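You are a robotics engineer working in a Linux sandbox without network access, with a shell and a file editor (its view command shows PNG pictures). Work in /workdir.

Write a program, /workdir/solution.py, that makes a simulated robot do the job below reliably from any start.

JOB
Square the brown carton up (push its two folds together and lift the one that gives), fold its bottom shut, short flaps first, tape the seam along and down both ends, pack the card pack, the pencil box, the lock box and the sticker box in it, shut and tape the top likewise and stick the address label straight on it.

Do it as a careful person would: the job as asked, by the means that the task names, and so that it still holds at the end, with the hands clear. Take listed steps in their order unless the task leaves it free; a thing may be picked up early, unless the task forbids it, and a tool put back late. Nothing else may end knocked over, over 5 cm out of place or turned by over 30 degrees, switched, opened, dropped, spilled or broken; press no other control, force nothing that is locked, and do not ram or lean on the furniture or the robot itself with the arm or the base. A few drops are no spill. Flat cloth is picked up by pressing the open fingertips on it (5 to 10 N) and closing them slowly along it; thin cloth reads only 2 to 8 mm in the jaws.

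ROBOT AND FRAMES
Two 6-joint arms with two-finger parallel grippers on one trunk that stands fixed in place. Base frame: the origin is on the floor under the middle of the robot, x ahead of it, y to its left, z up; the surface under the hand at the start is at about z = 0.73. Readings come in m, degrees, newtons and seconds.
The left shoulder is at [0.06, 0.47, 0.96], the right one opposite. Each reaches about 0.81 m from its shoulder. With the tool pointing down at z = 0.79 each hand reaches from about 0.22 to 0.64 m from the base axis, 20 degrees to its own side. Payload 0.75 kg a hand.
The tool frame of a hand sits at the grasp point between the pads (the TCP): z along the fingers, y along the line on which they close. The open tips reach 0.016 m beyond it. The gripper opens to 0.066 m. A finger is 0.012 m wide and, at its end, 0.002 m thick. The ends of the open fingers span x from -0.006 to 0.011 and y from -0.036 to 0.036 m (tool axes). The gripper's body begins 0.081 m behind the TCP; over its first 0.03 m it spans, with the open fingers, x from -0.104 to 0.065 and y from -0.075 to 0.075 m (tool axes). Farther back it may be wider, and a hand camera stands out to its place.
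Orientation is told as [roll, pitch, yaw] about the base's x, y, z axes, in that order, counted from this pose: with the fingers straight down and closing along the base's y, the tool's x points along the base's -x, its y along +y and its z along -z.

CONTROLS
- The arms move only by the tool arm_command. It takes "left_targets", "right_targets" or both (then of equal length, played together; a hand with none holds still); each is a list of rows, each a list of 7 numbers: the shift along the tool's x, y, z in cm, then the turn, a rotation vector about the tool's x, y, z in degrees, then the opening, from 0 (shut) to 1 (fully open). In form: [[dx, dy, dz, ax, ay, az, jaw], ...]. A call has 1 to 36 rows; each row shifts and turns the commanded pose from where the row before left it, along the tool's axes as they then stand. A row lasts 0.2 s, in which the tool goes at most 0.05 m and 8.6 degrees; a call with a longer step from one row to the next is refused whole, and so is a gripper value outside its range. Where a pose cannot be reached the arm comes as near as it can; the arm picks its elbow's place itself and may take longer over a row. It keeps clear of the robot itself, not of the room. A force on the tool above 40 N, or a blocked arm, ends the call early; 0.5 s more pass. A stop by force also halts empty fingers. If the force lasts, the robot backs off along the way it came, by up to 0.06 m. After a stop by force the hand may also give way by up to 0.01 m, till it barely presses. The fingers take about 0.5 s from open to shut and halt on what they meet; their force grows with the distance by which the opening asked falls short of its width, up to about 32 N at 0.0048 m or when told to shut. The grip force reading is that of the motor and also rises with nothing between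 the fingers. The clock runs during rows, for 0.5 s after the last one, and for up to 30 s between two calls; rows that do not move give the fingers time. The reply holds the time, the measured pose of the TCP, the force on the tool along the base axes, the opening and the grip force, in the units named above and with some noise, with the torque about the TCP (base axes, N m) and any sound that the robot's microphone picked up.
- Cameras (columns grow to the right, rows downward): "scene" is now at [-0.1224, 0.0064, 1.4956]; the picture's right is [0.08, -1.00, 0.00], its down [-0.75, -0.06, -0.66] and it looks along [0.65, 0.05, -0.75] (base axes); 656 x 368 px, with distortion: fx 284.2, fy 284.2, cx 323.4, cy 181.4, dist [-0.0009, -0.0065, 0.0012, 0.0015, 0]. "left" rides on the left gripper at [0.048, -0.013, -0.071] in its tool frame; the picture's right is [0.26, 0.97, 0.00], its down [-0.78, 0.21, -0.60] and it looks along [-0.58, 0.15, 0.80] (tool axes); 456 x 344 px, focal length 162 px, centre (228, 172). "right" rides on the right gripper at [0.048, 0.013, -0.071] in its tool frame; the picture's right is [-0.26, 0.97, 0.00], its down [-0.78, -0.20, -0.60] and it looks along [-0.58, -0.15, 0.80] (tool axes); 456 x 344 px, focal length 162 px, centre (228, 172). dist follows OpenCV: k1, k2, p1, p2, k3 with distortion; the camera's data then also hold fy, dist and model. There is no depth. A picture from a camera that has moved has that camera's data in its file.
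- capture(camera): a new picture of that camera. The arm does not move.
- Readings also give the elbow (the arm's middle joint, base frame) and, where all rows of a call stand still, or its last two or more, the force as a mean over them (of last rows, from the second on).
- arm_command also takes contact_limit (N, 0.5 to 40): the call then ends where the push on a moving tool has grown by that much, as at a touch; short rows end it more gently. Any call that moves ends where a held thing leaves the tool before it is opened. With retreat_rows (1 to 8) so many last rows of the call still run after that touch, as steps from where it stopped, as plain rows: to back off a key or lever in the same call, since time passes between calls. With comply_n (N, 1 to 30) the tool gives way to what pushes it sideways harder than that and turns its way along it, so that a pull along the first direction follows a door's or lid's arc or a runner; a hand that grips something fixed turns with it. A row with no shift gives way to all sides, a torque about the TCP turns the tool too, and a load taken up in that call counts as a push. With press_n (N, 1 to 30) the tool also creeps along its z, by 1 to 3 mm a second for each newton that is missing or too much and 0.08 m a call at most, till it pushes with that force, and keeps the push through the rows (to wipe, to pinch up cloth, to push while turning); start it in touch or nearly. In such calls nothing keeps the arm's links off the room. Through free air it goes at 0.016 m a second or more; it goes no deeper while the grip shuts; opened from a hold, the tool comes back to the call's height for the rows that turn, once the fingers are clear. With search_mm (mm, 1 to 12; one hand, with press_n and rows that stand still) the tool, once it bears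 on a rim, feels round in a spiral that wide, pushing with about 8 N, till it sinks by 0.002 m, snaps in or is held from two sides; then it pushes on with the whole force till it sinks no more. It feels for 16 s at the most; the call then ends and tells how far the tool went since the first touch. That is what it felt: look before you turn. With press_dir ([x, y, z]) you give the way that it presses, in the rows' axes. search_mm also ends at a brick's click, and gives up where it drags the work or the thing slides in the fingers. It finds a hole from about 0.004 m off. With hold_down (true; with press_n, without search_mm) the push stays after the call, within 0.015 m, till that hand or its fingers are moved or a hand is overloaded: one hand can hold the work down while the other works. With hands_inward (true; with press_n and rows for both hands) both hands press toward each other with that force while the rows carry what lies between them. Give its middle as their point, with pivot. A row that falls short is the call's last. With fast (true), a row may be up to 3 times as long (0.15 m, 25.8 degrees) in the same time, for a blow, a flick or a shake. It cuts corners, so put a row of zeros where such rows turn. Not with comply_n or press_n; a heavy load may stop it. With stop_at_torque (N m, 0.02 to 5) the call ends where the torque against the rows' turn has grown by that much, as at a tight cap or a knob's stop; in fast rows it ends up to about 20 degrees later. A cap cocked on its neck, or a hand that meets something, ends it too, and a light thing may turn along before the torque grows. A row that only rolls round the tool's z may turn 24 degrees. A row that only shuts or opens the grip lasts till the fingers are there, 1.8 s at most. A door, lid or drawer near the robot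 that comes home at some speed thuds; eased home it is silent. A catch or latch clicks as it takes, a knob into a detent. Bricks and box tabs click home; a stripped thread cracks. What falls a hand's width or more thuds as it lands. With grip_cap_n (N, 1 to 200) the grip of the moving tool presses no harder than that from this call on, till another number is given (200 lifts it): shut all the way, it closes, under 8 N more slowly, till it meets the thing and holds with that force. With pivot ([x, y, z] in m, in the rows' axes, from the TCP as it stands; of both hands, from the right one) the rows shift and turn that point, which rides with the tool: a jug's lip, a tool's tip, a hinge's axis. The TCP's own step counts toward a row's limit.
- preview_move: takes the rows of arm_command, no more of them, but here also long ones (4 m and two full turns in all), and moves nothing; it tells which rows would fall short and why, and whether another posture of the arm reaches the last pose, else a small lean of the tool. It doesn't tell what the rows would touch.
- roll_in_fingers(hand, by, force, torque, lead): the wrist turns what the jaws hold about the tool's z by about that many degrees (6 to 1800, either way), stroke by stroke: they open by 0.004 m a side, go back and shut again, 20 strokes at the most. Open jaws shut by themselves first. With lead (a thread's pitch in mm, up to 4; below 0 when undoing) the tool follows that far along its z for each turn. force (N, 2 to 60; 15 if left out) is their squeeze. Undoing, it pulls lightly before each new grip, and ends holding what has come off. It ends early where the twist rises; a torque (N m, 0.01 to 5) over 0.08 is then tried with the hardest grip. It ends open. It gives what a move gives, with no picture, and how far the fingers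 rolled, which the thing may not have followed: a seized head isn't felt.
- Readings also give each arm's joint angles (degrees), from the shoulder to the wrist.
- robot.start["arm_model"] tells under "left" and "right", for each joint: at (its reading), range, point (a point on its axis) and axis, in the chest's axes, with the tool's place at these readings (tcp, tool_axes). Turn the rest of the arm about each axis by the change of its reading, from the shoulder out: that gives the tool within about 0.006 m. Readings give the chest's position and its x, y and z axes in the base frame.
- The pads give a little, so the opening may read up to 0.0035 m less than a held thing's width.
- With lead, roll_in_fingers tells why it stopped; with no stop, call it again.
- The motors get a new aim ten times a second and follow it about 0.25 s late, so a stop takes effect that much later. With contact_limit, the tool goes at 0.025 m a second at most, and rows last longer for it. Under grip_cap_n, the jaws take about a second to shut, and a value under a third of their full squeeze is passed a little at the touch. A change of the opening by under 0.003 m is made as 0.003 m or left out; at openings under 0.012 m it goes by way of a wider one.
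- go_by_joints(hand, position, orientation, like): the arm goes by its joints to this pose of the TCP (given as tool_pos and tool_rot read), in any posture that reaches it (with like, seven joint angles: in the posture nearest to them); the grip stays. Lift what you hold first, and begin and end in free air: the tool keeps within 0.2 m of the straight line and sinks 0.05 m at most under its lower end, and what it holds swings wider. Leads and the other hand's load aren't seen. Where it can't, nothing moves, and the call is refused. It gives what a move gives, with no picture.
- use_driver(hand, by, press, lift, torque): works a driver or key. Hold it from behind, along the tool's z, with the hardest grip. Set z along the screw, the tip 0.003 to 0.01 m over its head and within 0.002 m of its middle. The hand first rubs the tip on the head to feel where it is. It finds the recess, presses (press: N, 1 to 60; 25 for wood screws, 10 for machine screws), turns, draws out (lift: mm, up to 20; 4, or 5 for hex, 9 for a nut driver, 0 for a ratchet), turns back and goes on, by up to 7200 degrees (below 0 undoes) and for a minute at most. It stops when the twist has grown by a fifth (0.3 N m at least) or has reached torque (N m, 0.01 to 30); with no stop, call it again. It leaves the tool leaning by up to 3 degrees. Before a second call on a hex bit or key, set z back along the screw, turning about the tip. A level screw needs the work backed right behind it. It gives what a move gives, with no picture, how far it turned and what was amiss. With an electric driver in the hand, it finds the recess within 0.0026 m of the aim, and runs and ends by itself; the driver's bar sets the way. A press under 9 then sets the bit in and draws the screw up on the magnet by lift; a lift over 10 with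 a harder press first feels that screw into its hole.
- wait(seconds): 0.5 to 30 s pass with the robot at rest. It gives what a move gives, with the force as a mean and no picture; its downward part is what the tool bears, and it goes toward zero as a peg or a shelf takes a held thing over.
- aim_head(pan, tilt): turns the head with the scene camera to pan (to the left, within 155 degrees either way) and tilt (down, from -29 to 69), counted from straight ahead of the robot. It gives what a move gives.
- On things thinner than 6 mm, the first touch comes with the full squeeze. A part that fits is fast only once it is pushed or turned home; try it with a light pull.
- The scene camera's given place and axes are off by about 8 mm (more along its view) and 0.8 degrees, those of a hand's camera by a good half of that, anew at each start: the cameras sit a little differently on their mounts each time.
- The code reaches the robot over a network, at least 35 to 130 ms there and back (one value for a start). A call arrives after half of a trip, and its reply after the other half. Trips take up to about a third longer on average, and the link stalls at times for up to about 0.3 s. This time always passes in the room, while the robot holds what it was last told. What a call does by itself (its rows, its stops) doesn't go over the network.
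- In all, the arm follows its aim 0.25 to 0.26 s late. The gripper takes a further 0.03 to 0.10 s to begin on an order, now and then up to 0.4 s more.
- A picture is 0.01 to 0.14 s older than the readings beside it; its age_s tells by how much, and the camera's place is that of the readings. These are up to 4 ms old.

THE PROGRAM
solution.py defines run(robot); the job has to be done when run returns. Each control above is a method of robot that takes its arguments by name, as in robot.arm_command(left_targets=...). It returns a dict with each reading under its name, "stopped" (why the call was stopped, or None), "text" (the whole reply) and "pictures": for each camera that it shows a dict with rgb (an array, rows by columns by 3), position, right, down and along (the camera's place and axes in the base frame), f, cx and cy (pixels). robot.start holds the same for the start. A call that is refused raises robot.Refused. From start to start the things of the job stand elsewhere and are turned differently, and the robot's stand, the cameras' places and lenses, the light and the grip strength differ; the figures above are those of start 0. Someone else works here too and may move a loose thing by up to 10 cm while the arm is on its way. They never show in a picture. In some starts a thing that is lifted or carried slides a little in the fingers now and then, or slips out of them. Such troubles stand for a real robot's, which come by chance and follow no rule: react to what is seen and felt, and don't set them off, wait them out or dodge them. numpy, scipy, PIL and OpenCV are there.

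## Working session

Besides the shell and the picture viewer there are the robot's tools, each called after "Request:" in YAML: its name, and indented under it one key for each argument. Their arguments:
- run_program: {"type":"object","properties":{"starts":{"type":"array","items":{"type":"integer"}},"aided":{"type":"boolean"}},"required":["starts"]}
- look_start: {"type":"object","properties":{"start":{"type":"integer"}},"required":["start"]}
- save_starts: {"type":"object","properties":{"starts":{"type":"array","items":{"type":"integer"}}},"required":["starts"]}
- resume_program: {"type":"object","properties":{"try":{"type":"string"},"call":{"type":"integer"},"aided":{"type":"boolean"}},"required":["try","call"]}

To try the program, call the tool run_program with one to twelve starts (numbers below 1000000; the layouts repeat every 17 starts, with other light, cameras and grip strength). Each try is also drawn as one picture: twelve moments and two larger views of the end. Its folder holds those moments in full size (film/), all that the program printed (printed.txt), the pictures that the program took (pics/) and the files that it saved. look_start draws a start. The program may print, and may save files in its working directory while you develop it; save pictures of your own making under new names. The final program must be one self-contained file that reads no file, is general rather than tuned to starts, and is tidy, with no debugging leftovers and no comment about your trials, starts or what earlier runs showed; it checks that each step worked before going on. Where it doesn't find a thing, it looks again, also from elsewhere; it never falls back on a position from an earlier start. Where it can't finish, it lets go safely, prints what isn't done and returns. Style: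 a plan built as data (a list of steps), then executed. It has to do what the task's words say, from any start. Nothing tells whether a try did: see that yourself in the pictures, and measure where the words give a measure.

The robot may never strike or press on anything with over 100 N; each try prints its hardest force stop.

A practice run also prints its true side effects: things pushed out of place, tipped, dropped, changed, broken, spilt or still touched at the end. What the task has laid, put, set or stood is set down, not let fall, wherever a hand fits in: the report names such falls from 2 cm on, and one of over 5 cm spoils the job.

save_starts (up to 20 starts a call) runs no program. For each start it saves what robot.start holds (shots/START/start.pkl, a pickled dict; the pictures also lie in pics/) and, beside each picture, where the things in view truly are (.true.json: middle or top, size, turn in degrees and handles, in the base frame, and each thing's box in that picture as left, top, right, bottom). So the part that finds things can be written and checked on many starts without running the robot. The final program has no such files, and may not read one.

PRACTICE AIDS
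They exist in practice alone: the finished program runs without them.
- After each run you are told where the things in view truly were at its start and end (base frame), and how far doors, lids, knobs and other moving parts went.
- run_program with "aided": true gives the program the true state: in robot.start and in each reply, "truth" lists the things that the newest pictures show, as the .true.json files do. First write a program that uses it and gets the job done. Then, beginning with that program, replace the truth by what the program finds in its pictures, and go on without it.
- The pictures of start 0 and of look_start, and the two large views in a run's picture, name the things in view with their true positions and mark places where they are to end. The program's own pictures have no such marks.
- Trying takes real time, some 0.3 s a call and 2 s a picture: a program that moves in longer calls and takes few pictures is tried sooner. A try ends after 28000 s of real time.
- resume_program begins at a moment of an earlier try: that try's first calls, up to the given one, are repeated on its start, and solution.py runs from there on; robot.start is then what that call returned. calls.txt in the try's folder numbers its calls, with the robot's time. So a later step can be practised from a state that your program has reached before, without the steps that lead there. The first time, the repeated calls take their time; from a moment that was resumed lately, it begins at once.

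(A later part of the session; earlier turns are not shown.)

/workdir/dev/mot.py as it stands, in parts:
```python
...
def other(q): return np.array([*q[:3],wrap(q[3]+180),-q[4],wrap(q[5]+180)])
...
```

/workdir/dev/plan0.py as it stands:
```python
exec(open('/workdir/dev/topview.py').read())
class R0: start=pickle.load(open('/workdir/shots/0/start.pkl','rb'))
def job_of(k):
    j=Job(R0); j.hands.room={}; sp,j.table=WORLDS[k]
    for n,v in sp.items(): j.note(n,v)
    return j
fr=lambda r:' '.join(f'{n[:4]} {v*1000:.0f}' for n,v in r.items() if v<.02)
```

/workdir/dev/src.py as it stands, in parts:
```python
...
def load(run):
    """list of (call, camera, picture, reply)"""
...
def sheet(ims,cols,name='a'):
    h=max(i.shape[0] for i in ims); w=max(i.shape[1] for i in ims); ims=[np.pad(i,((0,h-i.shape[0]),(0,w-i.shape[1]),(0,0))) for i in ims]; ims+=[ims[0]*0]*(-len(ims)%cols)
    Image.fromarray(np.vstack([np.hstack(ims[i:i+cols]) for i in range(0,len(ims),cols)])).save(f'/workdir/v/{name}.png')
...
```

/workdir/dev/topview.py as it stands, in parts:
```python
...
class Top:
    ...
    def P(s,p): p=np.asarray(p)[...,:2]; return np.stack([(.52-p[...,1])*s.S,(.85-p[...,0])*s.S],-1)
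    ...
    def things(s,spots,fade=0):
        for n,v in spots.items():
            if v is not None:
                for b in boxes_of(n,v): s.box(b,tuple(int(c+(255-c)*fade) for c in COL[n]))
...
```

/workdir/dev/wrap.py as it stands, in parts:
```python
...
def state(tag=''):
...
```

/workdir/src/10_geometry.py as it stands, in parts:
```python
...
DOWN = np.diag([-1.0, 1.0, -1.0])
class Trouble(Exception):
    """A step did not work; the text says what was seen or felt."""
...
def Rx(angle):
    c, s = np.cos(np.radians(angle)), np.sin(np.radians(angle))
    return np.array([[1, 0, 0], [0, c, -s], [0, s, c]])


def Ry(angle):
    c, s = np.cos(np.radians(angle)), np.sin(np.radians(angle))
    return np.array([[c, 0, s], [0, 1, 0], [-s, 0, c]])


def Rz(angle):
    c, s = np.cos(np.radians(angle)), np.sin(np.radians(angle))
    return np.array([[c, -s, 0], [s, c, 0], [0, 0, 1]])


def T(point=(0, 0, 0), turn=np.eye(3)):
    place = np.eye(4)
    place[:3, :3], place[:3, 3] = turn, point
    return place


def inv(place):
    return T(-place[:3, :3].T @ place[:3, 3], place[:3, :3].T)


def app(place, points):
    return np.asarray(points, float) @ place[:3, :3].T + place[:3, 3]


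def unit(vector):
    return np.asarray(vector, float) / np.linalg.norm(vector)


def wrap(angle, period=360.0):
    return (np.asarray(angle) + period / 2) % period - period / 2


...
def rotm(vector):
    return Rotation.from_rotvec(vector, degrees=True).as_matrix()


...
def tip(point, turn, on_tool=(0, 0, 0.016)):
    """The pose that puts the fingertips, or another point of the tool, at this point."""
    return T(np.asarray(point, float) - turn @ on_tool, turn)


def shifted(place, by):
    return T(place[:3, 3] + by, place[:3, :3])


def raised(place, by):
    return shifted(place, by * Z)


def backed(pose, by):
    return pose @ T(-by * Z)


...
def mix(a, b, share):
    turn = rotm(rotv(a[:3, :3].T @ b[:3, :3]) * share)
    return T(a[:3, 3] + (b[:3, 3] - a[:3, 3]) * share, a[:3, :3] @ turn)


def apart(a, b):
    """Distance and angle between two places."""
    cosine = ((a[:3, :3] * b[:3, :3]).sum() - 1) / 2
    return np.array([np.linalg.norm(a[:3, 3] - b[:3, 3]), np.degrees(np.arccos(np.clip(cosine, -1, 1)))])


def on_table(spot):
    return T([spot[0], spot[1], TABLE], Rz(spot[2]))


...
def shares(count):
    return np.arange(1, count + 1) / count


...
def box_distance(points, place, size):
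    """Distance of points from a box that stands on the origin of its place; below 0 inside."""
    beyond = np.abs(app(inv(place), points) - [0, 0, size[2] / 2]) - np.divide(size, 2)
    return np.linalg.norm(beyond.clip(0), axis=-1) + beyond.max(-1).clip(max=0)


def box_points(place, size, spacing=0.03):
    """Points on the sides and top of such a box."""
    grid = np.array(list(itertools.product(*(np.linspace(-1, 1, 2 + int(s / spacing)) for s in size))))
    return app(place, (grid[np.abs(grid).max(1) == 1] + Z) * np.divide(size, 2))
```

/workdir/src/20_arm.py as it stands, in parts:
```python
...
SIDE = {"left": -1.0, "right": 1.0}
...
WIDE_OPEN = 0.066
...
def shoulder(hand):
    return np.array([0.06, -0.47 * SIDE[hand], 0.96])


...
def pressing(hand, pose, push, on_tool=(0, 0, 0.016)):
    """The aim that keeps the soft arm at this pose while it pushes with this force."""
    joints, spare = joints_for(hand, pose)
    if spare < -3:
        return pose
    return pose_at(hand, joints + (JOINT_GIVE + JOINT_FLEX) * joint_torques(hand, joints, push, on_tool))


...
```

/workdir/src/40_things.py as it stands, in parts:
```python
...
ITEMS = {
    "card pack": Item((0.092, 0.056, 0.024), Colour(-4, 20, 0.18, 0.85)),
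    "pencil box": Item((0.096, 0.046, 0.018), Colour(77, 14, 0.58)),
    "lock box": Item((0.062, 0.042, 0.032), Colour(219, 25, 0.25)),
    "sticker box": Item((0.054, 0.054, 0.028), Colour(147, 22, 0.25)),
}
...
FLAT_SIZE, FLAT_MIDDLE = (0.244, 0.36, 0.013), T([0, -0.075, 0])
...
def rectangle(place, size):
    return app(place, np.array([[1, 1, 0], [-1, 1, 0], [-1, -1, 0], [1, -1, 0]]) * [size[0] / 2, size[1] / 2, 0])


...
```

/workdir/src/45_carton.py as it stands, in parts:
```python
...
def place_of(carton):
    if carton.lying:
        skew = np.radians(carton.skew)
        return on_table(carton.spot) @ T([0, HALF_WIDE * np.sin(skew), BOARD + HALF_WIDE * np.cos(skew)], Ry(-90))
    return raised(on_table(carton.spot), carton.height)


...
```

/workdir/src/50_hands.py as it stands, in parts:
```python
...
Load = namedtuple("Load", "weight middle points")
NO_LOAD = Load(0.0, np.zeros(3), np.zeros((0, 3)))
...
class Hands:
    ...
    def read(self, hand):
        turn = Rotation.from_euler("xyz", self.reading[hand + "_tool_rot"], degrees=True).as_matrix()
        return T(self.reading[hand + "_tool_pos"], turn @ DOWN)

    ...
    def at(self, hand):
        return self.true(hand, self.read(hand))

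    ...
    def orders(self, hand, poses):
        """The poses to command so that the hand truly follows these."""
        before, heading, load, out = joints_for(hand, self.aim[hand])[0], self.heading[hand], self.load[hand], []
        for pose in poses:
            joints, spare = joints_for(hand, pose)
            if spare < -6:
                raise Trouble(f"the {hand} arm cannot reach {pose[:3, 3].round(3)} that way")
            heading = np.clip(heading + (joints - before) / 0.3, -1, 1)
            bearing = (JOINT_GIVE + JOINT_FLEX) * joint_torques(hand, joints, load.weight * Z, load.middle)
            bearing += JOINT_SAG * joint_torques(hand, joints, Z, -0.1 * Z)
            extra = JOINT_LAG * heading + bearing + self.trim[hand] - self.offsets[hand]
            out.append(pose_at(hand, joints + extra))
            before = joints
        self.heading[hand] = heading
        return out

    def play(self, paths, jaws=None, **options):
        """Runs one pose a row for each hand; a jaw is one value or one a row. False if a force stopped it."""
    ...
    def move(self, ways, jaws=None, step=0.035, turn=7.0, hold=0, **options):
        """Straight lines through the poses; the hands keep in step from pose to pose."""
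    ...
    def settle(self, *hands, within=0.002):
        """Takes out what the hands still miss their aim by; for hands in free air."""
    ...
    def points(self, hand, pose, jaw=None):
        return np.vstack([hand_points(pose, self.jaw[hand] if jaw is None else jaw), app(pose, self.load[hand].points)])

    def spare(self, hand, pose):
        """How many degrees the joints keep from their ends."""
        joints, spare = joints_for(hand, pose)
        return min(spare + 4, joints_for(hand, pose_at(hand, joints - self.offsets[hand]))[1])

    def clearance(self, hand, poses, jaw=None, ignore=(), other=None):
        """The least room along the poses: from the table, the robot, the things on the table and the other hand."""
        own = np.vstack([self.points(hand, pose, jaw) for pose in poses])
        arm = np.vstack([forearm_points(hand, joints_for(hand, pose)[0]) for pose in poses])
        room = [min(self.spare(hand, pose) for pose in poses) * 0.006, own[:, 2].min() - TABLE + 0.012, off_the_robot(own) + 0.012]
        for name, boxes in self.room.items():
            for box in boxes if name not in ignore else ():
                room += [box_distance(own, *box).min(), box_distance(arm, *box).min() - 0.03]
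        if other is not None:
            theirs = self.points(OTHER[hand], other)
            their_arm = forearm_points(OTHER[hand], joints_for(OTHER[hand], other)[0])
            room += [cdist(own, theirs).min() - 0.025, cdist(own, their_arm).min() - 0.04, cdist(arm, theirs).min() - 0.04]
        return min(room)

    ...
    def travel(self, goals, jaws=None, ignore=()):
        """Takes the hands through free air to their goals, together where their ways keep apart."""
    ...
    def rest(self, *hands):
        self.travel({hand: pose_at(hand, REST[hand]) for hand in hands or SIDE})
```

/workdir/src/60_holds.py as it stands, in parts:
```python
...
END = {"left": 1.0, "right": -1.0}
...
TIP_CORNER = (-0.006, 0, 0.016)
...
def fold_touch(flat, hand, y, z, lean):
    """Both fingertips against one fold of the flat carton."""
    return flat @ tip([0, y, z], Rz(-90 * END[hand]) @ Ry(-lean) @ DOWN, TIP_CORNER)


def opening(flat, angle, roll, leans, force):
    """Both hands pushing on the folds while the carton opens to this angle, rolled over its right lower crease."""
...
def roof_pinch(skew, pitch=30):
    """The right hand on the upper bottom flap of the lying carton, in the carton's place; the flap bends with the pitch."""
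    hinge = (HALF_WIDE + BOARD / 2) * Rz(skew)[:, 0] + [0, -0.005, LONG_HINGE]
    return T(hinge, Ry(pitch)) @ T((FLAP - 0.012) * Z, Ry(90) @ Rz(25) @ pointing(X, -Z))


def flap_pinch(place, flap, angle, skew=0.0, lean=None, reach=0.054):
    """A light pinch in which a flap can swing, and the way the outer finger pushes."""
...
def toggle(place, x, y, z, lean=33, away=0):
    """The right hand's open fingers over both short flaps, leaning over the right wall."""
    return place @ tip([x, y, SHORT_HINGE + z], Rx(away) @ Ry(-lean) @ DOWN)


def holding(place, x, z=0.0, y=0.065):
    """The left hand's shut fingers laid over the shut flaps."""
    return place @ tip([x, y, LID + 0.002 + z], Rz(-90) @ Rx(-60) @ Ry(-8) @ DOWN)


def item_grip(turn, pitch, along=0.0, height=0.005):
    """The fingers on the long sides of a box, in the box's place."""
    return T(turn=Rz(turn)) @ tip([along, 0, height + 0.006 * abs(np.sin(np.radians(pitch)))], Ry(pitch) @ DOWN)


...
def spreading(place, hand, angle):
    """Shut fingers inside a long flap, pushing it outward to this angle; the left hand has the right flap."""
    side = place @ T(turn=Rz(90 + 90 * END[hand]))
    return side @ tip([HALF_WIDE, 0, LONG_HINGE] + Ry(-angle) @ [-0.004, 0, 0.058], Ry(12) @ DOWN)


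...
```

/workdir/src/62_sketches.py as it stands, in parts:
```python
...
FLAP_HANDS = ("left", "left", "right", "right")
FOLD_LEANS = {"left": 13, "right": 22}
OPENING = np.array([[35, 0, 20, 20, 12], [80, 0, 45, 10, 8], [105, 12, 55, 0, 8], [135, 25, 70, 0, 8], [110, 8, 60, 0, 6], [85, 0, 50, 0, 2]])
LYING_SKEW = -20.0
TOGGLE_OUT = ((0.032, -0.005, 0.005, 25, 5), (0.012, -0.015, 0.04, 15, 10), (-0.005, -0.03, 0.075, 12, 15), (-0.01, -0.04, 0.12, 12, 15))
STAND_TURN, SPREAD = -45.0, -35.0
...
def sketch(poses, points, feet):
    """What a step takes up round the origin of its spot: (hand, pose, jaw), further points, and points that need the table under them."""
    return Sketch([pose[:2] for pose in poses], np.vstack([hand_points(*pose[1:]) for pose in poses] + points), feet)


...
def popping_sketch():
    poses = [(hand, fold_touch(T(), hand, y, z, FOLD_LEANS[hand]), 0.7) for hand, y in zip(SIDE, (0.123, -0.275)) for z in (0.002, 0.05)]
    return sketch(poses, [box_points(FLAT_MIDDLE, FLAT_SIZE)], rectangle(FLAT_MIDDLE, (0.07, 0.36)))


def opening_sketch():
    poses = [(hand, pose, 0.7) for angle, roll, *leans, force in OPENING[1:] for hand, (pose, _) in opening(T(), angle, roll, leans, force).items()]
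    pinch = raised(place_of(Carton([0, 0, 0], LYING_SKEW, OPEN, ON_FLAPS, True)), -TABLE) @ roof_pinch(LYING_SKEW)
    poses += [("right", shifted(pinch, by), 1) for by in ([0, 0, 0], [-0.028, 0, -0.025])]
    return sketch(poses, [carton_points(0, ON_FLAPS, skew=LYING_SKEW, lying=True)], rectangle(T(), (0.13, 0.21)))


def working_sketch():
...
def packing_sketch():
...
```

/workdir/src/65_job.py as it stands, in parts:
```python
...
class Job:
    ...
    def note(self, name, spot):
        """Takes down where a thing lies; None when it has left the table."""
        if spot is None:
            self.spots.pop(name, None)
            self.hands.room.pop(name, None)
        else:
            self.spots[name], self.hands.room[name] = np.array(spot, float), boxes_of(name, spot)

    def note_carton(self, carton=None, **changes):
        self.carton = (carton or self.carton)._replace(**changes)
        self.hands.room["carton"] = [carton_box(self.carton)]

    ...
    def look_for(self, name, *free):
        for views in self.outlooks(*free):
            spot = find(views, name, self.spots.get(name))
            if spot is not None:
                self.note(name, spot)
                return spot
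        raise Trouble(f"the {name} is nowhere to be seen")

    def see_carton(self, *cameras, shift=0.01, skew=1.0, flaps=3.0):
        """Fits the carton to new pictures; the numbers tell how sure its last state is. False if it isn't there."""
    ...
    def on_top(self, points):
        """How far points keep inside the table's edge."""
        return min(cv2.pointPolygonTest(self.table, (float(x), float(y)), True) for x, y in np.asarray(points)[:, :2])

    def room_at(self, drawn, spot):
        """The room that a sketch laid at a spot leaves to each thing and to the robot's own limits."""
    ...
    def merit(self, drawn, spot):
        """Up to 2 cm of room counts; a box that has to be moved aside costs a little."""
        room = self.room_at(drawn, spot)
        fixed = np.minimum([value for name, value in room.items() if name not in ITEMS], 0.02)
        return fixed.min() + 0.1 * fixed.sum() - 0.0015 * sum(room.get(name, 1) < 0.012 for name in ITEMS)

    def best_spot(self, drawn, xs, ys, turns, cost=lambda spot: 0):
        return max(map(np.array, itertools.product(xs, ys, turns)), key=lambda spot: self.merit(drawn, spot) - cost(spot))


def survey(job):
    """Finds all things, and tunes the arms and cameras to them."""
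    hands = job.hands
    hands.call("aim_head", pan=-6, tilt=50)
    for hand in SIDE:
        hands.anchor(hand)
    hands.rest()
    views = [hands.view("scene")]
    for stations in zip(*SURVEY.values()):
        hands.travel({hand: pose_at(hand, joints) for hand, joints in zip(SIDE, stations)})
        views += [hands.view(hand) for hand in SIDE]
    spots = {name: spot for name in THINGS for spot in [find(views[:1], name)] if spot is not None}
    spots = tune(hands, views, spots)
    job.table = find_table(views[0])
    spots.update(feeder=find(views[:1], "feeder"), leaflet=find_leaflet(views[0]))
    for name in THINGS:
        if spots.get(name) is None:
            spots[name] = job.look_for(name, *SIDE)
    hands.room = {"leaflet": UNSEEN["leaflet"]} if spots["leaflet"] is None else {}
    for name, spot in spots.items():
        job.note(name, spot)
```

```bash
cd /workdir; python3 - <<'EOF'
p='src/60_holds.py'; s=open(p).read()
s=s.replace('''[-0.004, 0, 0.058], Ry(12) @ DOWN)''','''[-0.004, 0, 0.058], Rx(12 - 12 * END[hand]) @ Ry(12) @ DOWN)''')
open(p,'w').write(s)

p='src/50_hands.py'; s=open(p).read()
s=s.replace('''            if spare < -6:
''','''            if spare < -6 or np.abs(joints - before).max() > 200:
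''')
s=s.replace('''    def clearance(self''','''    def hovering(self, hand, pose, by):
        """The pose raised by this much, leaning toward the shoulder as far as the arm needs to reach it."""
        point = app(pose, 0.016 * Z) + by * Z
        axis = unit(np.cross(Z, shoulder(hand) - point))
        poses = [tip(point, rotm(axis * lean) @ pose[:3, :3]) for lean in range(0, 31, 3)]
        return max(poses, key=lambda pose: min(self.spare(hand, pose), 8))

    def clearance(self''')
open(p,'w').write(s)
EOF
cat > src/70_boxes.py <<'EOF'
# ---------------------------------------------------------------- picking and placing the small boxes

def jaw_for(name):
    return min(1.0, (ITEMS[name].size[1] + 0.018) / WIDE_OPEN)


def turns_of(name):
    size = ITEMS[name].size
    return (0, 90, 180, 270) if size[0] == size[1] else (0, 180)


def grip_room(job, name, hand, pose):
    """The room that a hand has round this grip of a box, and on its way out; up to 12 mm counts."""
    hands = job.hands
    if hands.spare(hand, pose) < 3:
        return -1.0
    return min(0.012, hands.clearance(hand, [pose, backed(pose, 0.02), backed(pose, 0.045)], jaw_for(name), (name,)))


def packing_grip(job, name, spot):
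    """A nearly upright grip of the left hand, which fits into the carton; None if there is none."""
    grips = [item_grip(turn, pitch, 0.014 * (pitch > -5)) for pitch in (0, -8, -14) for turn in turns_of(name)]
    return next((grip for grip in grips if grip_room(job, name, "left", on_table(spot) @ grip) > 0.008), None)


def take(job, name, choose):
    """Picks a box up; choose gives the hand and the grip for its spot."""
    hands = job.hands
    job.look_for(name, "left")
    for _ in range(4):
        spot = job.spots[name]
        hand, grip, *more = choose()
        hands.travel({hand: hands.hovering(hand, backed(on_table(spot) @ grip, 0.045), 0.02)}, {hand: jaw_for(name)})
        turn = wrap(job.look_for(name, hand)[2] - spot[2], 360 / len(turns_of(name)))
        job.note(name, [*job.spots[name][:2], spot[2] + turn])
        if np.linalg.norm(job.spots[name][:2] - spot[:2]) > 0.012 or abs(turn) > 10:
            continue
        pose = on_table(job.spots[name]) @ grip
        hands.travel({hand: backed(pose, 0.04)}, ignore=(name,))
        hands.settle(hand)
        hands.move({hand: pose}, step=0.012)
        hands.settle(hand, within=0.003)
        hands.grip({hand: 0}, 12)
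        if abs(hands.gap(hand) - ITEMS[name].size[1] + 0.002) < 0.004:
            job.note(name, None)
            hands.load[hand] = Load(0.8, np.zeros(3), box_points(inv(grip), ITEMS[name].size))
            hands.move({hand: [raised(pose, 0.006), raised(backed(pose, 0.04), 0.006)]}, step=0.015)
            return hand, grip, *more
        hands.grip({hand: jaw_for(name)})
        hands.move({hand: backed(pose, 0.05)}, step=0.015)
    raise Trouble(f"the {name} would not be gripped")


def still_holding(job, hand, name):
    if job.hands.gap(hand) < ITEMS[name].size[1] - 0.012:
        job.hands.load[hand] = NO_LOAD
        raise Trouble(f"the {name} has slipped out of the fingers")


def set_down(job, hand, name, pose):
    """Lowers a held box from just over its place until it bears on something, and lets go."""
    hands = job.hands
    still_holding(job, hand, name)
    hands.settle(hand)
    hands.move({hand: pressing(hand, pose, -2 * Z)}, step=0.008)
    hands.load[hand] = NO_LOAD
    hands.grip({hand: jaw_for(name)})


def parking_plan(job, name):
    """A hand, a grip and a spot out of the way where the left hand can take the box for packing."""
    here, size = job.spots[name], ITEMS[name].size
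    grips = [(hand, item_grip(turn, pitch, along), abs(pitch) + 200 * abs(along)) for hand in SIDE for turn in turns_of(name)
             for pitch in (0, 15, -15, 30, -30, 42, -42) for along in ((0,) if size[0] < 0.08 else (0, 0.02, -0.02))]
    rated = [(grip_room(job, name, hand, on_table(here) @ grip) - 0.00002 * cost, hand, grip) for hand, grip, cost in grips]
    rated = sorted((entry for entry in rated if entry[0] > 0.002), key=lambda entry: -entry[0])
    others = [box for other in job.spots if other != name for box in job.hands.room[other]]
    outline_of = lambda spot: box_points(on_table(spot), size, 0.025)

    def free_spots(xs, ys, reserved):
        merits = []
        for spot in map(np.array, itertools.product(xs, ys, (0, 30, 60, 90, 120, 150))):
            inside = job.on_top(rectangle(on_table(spot), size))
            if inside > 0.012 and box_distance(reserved, on_table(spot), size).min() > 0.016:
                gap = min(box_distance(outline_of(spot), *box).min() for box in others)
                merits += [(min(gap, 0.03) + min(inside, 0.02) + 0.02 * spot[1] - 0.03 * max(gap - 0.04, 0), spot)] * (gap > 0.016)
        return [spot for _, spot in sorted(merits, key=lambda pair: -pair[0])]

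    for spots in (free_spots(np.arange(0.24, 0.62, 0.015), np.arange(0.08, 0.46, 0.015), job.reserved()),
                  free_spots(np.arange(0.26, 0.46, 0.02), np.arange(-0.06, 0.14, 0.02), np.zeros((1, 3)))):
        for spot in spots[:150]:
            if packing_grip(job, name, spot) is not None:
                for _, hand, grip in rated[:12]:
                    for turn in (0, 180):
                        if grip_room(job, name, hand, on_table(spot + [0, 0, turn]) @ grip) > 0.01:
                            return hand, grip, spot + [0, 0, turn]
    raise Trouble(f"there is no grip and no free place for the {name}")


def park(job, name):
    hands = job.hands
    hand, grip, spot = take(job, name, lambda: parking_plan(job, name))
    pose = on_table(spot) @ grip
    hands.travel({hand: raised(pose, 0.02)})
    set_down(job, hand, name, pose)
    job.note(name, spot)
    hands.move({hand: backed(pose, 0.05)}, step=0.02)
    if hand == "right":
        hands.rest(hand)


def make_room(job):
    """Moves the small boxes aside that lie where the carton and the hands will be."""
    for _ in range(12):
        in_the_way = [name for name in ITEMS if box_distance(job.reserved(), *job.hands.room[name][0]).min() < 0.01]
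        if not in_the_way:
            return
        for name in sorted(in_the_way, key=lambda name: -job.spots[name][1]):
            try:
                park(job, name)
                break
            except Trouble:
                if job.hands.load["left"].weight or job.hands.load["right"].weight:
                    raise
    raise Trouble("the small boxes could not be moved out of the way")


EOF
cat > src/72_erect.py <<'EOF'
# ---------------------------------------------------------------- opening the carton and standing it up

def choose_spots(job):
    """Where the flat carton is squeezed, where it opens, where it is shut and taped, and where it is packed."""
    flat = job.spots["flat"]
    job.choose("opening", np.arange(0.39, 0.47, 0.02), np.arange(-0.24, -0.07, 0.02), (-10, 0, 10), lambda spot: 0.01 * spot[1])
    job.choose("working", np.arange(0.37, 0.44, 0.01), np.arange(-0.13, -0.04, 0.015), (45, 50, 55, 60))
    job.choose("packing", np.arange(0.34, 0.43, 0.01), np.arange(-0.04, 0.05, 0.01), (-31, -24, -17))
    job.choose("popping", np.r_[flat[0], np.arange(0.36, 0.49, 0.02)], np.r_[flat[1], np.arange(-0.24, -0.01, 0.02)], (flat[2], -20, -10, 0, 10),
               lambda spot: 0.02 * np.linalg.norm((spot - flat) * [1, 1, 0.002]) + 0.002 * np.any(spot != flat))


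def slide_flat(job):
    """Draws the flat carton to where both hands can get at its folds."""
    hands = job.hands
    grips = {"left": tip([0, 0.04, 0.011], Rz(-90) @ Ry(-8) @ DOWN @ Rz(90)), "right": tip([0, -0.17, 0.012], Rz(45) @ DOWN)}
    for _ in range(4):
        flat, goal = job.look_for("flat", *SIDE), job.chosen["popping"]
        if job.merit(SKETCHES["popping"], flat) > job.merit(SKETCHES["popping"], goal) - 0.005:
            job.chosen["popping"] = flat
            return
        both = min(hands.spare("left", raised(on_table(spot), 0.04) @ grips["left"]) for spot in (flat, goal)) > 4
        goal, using = (goal, list(SIDE)) if both else ([*goal[:2], flat[2]], ["right"])
        way = [mix(on_table(flat), on_table(goal), share) for share in np.linspace(0, 1, 7)]
        hands.travel({hand: raised(way[0] @ grips[hand], 0.04) for hand in using}, {hand: 1 for hand in using})
        hands.move({hand: [pressing(hand, place @ grips[hand], -8 * Z) for place in way] for hand in using}, step=0.01, turn=3)
        hands.move({hand: raised(way[-1] @ grips[hand], 0.05) for hand in using}, step=0.02)
        job.note("flat", goal)
    raise Trouble("the flat carton would not slide into reach")


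def square_up(job):
    """Pushes the folds together, lifts the right one, and bends the creases on past square so that they stay open."""
    hands, flat, end = job.hands, on_table(job.spots["flat"]), on_table(job.chosen["opening"])
    touch = lambda hand, y, z: fold_touch(flat, hand, y, z, FOLD_LEANS[hand])
    outside = {"left": 0.12, "right": -0.271}
    hands.travel({hand: touch(hand, outside[hand], 0.045) for hand in SIDE}, {hand: 0.7 for hand in SIDE})
    hands.move({hand: touch(hand, outside[hand], 0.012) for hand in SIDE}, step=0.012)
    hands.settle(*SIDE, within=0.001)
    hands.move({hand: touch(hand, outside[hand], 0.002) for hand in SIDE}, step=0.004)
    hands.settle(*SIDE, within=0.001)
    for angle, force in ((0, 10), (5, 12), (16, 14), (16, 20), (18, 26)):
        pushes = opening(flat, angle, 0, FOLD_LEANS.values(), force)
        hands.move({hand: pressing(hand, *pushes[hand], TIP_CORNER) for hand in SIDE}, step=0.005)
    stage = np.array([18, 0, *FOLD_LEANS.values(), 26])
    for k, next_stage in enumerate(OPENING):
        ways = {hand: [] for hand in SIDE}
        for share in shares(6):
            angle, roll, *leans, force = stage + (next_stage - stage) * share
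            for hand, push in opening(mix(flat, end, np.interp(angle, (35, 70), (0, 1)) if k < 2 else 1), angle, roll, leans, force).items():
                ways[hand].append(pressing(hand, *push, TIP_CORNER))
        hands.move(ways, step=0.008, turn=4)
        stage = next_stage
    resting = opening(end, 62, 0, (50, 0), 0)
    hands.move({"left": [shifted(resting["left"][0], end[:3, :3] @ [0, 0.015, 0.004])], "right": resting["right"][0]}, step=0.01)
    hands.move({"left": raised(hands.aim["left"], 0.05), "right": shifted(resting["right"][0], [0, -0.03, 0.04])}, step=0.02)
    job.note("flat", None)
    job.note_carton(Carton(job.chosen["opening"], LYING_SKEW, OPEN, ON_FLAPS, True))
    hands.rest()
    if not job.see_carton(*SIDE, skew=8) or job.carton.skew < -40:
        raise Trouble("the carton has not stayed open")


def stand_up(job):
    """Lifts the open carton by its upper bottom flap, which swings it upright, and stands it on its top flaps."""
    hands, tube = job.hands, job.carton
    pinch = place_of(tube) @ roof_pinch(tube.skew)
    before = shifted(raised(pinch, -0.024), on_table(tube.spot)[:3, :3] @ [-0.03, 0, 0])
    hands.travel({"right": raised(before, 0.06)}, {"right": 1})
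    hands.move({"right": [before, raised(pinch, -0.024)]}, step=0.012)
    hands.play({"right": [raised(pinch, z) for z in (-0.02, -0.016, -0.01, -0.005, 0, 0)]}, {"right": 0}, grip_cap_n=200)
    if not 0.001 < hands.gap("right") < 0.008:
        raise Trouble("the carton's flap is not between the fingers")
    standing = Carton(job.chosen["working"] + [0, 0, STAND_TURN], tube.skew, OPEN, ON_FLAPS)
    end = place_of(standing) @ roof_pinch(tube.skew, 0)
    way = [T([*mix(pinch, end, along)[:2, 3], height], mix(pinch, end, turned)[:3, :3])
           for along, height, turned in ((0.05, 0.97, 0.13), (0.12, 1.01, 0.45), (0.3, 1.045, 0.8), (0.75, 1.02, 1.0), (1, 0.985, 1.03))]
    hands.move({"right": way}, step=0.015, turn=5)
    hands.move({"right": pressing("right", end, -3 * Z)}, step=0.005)
    hands.grip({"right": 0.6})
    hands.move({"right": backed(end, 0.06)}, step=0.02)
    job.note_carton(standing)
    hands.rest("right")
    if not job.see_carton(*SIDE, shift=0.015, skew=10):
        raise Trouble("the carton does not stand upright")


EOF
cat > src/74_fold.py <<'EOF'
# ---------------------------------------------------------------- folding the flaps

def pinch_flaps(job, *flaps):
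    """Takes these flaps lightly between the fingertips."""
    hands, carton = job.hands, job.carton
    holds = {FLAP_HANDS[flap]: flap_pinch(place_of(carton), flap, carton.flaps[flap], carton.skew)[0] for flap in flaps}
    wide = 1 if flaps[0] % 2 else 0.6
    hands.travel({hand: hands.hovering(hand, backed(hold, 0.03), 0.025) for hand, hold in holds.items()}, {hand: wide for hand in holds})
    hands.move(holds, step=0.012)
    hands.grip({hand: 0 for hand in holds}, 8)
    if any(hands.gap(hand) < 0.001 for hand in holds):
        hands.grip({hand: wide for hand in holds})
        hands.move({hand: backed(hold, 0.05) for hand, hold in holds.items()})
        raise Trouble("a flap is not between the fingers")


def bent(job, flap, angle):
    """The aim that holds a pinched flap at this angle."""
    pose, way = flap_pinch(place_of(job.carton), flap, angle)
    return pressing(FLAP_HANDS[flap], pose, way * (2 + 0.06 * max(angle, 0)))


def swing_flaps(job, flaps, angle):
    hands, angles = job.hands, list(job.carton.flaps)
    count = 1 + int(max(abs(angle - angles[flap]) for flap in flaps) / 5)
    hands.move({FLAP_HANDS[flap]: [bent(job, flap, angles[flap] + (angle - angles[flap]) * share) for share in shares(count)] for flap in flaps}, step=0.008)
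    job.note_carton(flaps=tuple(angle if flap in flaps else angles[flap] for flap in range(4)))
    for flap in flaps:
        if apart(hands.at(FLAP_HANDS[flap]), flap_pinch(place_of(job.carton), flap, angle)[0])[0] > 0.016:
            raise Trouble("a flap has jammed")


def fold_short_flaps(job):
    """Squares the carton and turns it to its working spot by its short flaps, and folds them in."""
    hands, start, goal = job.hands, job.carton, job.chosen["working"]
    pinch_flaps(job, 1, 3)
    states = [start._replace(skew=start.skew * (1 - share)) for share in shares(3)]
    states += [start._replace(skew=0.0, spot=start.spot + (goal - start.spot) * share) for share in shares(10)]
    hands.move({FLAP_HANDS[flap]: [flap_pinch(place_of(state), flap, 0, state.skew)[0] for state in states] for flap in (1, 3)}, step=0.01, turn=4)
    job.note_carton(states[-1], flaps=(start.flaps[0], 0, start.flaps[2], 0))
    swing_flaps(job, (1, 3), 110)


def fold_long_flaps(job):
    """The right hand keeps both short flaps down until the left long flap is over them; then it folds the other."""
    hands, place = job.hands, place_of(job.carton)
    let_go = lambda flap: raised(backed(flap_pinch(place, flap, 110)[0], 0.07), 0.045)
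    hands.move({"right": [let_go(3), toggle(place, 0.045, -0.02, 0.1)]}, {"right": 0}, step=0.02)
    hands.grip({"right": 1})
    hands.move({"right": [pressing("right", toggle(place, 0.045, y, z), -force * Z) for y, z, force in
                          ((-0.02, 0.05, 0), (-0.018, -0.012, 7), (0, -0.02, 10))]}, step=0.008)
    hands.move({"left": let_go(1)}, step=0.02)
    pinch_flaps(job, 0)
    swing_flaps(job, (0,), 36)
    hands.grip({"right": 0.3})
    hands.move({"right": [toggle(place, *way) for way in TOGGLE_OUT]}, step=0.012, turn=5)
    swing_flaps(job, (0,), 90)
    pinch_flaps(job, 2)
    swing_flaps(job, (2,), 90)
    hands.move({"left": [pressing("left", holding(place, x, z), -force * Z) for x, z, force in
                         ((0.016, 0.004, 7), (-0.018, 0.008, 8), (-0.018, 0, 18))]}, step=0.005, turn=4)
    hands.move({"right": raised(backed(hands.aim["right"], 0.05), 0.04)}, step=0.02)
    job.note_carton(flaps=SHUT)


EOF
cat > src/90_plan.py <<'EOF'
# ---------------------------------------------------------------- the plan

PLAN_OF_WORK = [
    ("look over the table", survey),
    ("choose where to work", choose_spots),
    ("make room", make_room),
    ("bring the flat carton into reach", slide_flat),
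    ("square the carton up", square_up),
    ("stand it bottom up", stand_up),
    ("fold the bottom's short flaps", fold_short_flaps),
    ("fold the bottom's long flaps", fold_long_flaps),
]
EOF
python3 - <<'EOF'
p='/workdir/src/65_job.py'; s=open(p).read()
a=s.index('    def best_spot'); b=s.index('def survey')
s=s[:a]+'''    def choose(self, stage, xs, ys, turns, cost=lambda spot: 0):
        spots = map(np.array, itertools.product(xs, ys, turns))
        self.chosen[stage] = max(spots, key=lambda spot: self.merit(SKETCHES[stage], spot) - cost(spot))

    def reserved(self):
        """Points that the coming stages will take up, down at the small boxes' height."""
        places = [(on_table(spot), SKETCHES[stage]) for stage, spot in self.chosen.items()]
        if "flat" in self.spots:
            places.append((mix(on_table(self.spots["flat"]), on_table(self.chosen["popping"]), 0.5), sketch([], [box_points(FLAT_MIDDLE, FLAT_SIZE)], None)))
        return np.vstack([app(place, drawn.points[drawn.points[:, 2] < 0.055]) for place, drawn in places])


'''+s[b:]
open(p,'w').write(s)
p='/workdir/src/62_sketches.py'; s=open(p).read()
s=s.rstrip('\n')+'''


SKETCHES = {"popping": popping_sketch(), "opening": opening_sketch(), "working": working_sketch(), "packing": packing_sketch()}


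'''
open(p,'w').write(s)
EOF
sed -i 's/\bPLAN\b/GRID/g' src/30_vision.py src/40_things.py; sed -i 's/PLAN_OF_WORK/PLAN/' src/90_plan.py
cat > dev/plan2.py <<'EOF'
exec(open('/workdir/dev/plan0.py').read())
def one(k):
    j=job_of(k); t=time.time(); top=Top(j.table,tag=k); top.things(j.spots,.7); choose_spots(j)
    out=[f'{n[:4]} {s[0]*100:.0f},{s[1]*100:.0f},{s[2]:.0f} {fr({a:b for a,b in j.room_at(SKETCHES[n],s).items() if a not in ITEMS and b<.014})}' for n,s in j.chosen.items()]
    for p in top.P(j.reserved()).astype(int): cv2.circle(top.im,tuple(p),0,(0,200,200))
    for _ in range(10):
        way=sorted([n for n in ITEMS if box_distance(j.reserved(),*j.hands.room[n][0]).min()<.01 or packing_grip(j,n,j.spots[n]) is None],key=lambda n:-j.spots[n][1])
        if not way: break
        for n in way:
            try: h,g,s=parking_plan(j,n); j.note(n,s); out.append(f'{n[:4]}:{h[0]}{np.degrees(np.arccos(-g[2,2])):.0f}'); break
            except Trouble: out.append(n[:4]+' FAIL')
        else: break
    top.things(j.spots)
    return f'{k} {time.time()-t:.0f}s '+' | '.join(out),top.im
if __name__=='__main__':
    import multiprocessing as mp
    r=mp.Pool(2).map(one,range(17)); print('\n'.join(x[0] for x in r)); sheet([x[1] for x in r],4)
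EOF
OMP_NUM_THREADS=1 python3 dev/plan2.py
```

```text
multiprocessing.pool.RemoteTraceback: 
"""
Traceback (most recent call last):
  File "/workdir/dev/plan2.py", line 10, in one
    try: h,g,s=parking_plan(j,n); j.note(n,s); out.append(f'{n[:4]}:{h[0]}{np.degrees(np.arccos(-g[2,2])):.0f}'); break
               ~~~~~~~~~~~~^^^^^
  File "/workdir/src/70_boxes.py", line 89, in parking_plan
    for spots in (free_spots(np.arange(0.24, 0.62, 0.015), np.arange(0.08, 0.46, 0.015), job.reserved()),
                  ~~~~~~~~~~^^^^^^^^^^^^^^^^^^^^^^^^^^^^^^^^^^^^^^^^^^^^^^^^^^^^^^^^^^^^^^^^^^^^^^^^^^^^
  File "/workdir/src/70_boxes.py", line 86, in free_spots
    merits += [(min(gap, 0.03) + min(inside, 0.02) + 0.02 * spot[1] - 0.03 * max(gap - 0.04, 0), spot)] * (gap > 0.016)
              ~~~~~~~~~~~~~~~~~~~~~~~~~~~~~~~~~~~~~~~~~~~~~~~~~~~~~~~~~~~~~~~~~~~~~~~~~~~~~~~~~~~~~~~~~~^~~~~~~~~~~~~~~
TypeError: can't multiply sequence by non-int of type 'numpy.bool'
"""

The above exception was the direct cause of the following exception:

Traceback (most recent call last):
  File "/workdir/dev/plan2.py", line 17, in <module>
    r=mp.Pool(2).map(one,range(17)); print('\n'.join(x[0] for x in r)); sheet([x[1] for x in r],4)
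TypeError: can't multiply sequence by non-int of type 'numpy.bool'
```

```bash
cd /workdir; ls; wc -l src/*.py dev/*.py | tail -80; cat mk.sh
```

```text
__pycache__
dev
last.sh
mk.sh
pics
rs.sh
runs
shots
show.py
solution.py
src
start0
tools_m.py
v
   252 src/50_hands.py
    49 src/55_survey.py
    81 src/60_holds.py
    66 src/62_sketches.py
   109 src/65_job.py
   127 src/70_boxes.py
    87 src/72_erect.py
    65 src/74_fold.py
    12 src/90_plan.py
    32 dev/an_cam.py
    13 dev/an_fric.py
    25 dev/an_kp.py
    21 dev/an_kp2.py
    22 dev/an_reach.py
    25 dev/an_sag.py
    16 dev/an_sag2.py
    15 dev/an_tab.py
    12 dev/base.py
    33 dev/dbg.py
     8 dev/dump.py
    21 dev/e1.py
    31 dev/e10.py
    26 dev/e11.py
    26 dev/e12.py
    38 dev/e13.py
    22 dev/e14.py
    18 dev/e15.py
    28 dev/e16.py
    12 dev/e17.py
    14 dev/e18.py
    15 dev/e19.py
    23 dev/e2.py
    21 dev/e20.py
    16 dev/e21.py
    21 dev/e22.py
    19 dev/e23.py
    22 dev/e24.py
    27 dev/e25.py
    29 dev/e26.py
    32 dev/e27.py
    12 dev/e28.py
     8 dev/e29.py
    17 dev/e3.py
     4 dev/e30.py
     7 dev/e31.py
     9 dev/e32.py
     8 dev/e33.py
    12 dev/e34.py
    13 dev/e35.py
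    14 dev/e36.py
    11 dev/e37.py
    16 dev/e38.py
    19 dev/e39.py
    16 dev/e39b.py
    18 dev/e4.py
    21 dev/e40.py
    21 dev/e41.py
    13 dev/e42.py
    11 dev/e5.py
    32 dev/e6.py
    32 dev/e7.py
     5 dev/e8.py
     9 dev/e9.py
    24 dev/fake.py
     9 dev/g.py
    38 dev/kin.py
    29 dev/layouts.py
    14 dev/lib0.py
    26 dev/lib1.py
   170 dev/mot.py
     7 dev/plan0.py
    25 dev/plan1.py
    17 dev/plan2.py
    43 dev/src.py
    24 dev/t_tune.py
    22 dev/topview.py
   229 dev/vis.py
    22 dev/vis0.py
    51 dev/wrap.py
  3359 total
#!/bin/bash
cd /workdir; cat src/*.py dev/wrap.py "$@" > solution.py; python3 -m py_compile solution.py
```

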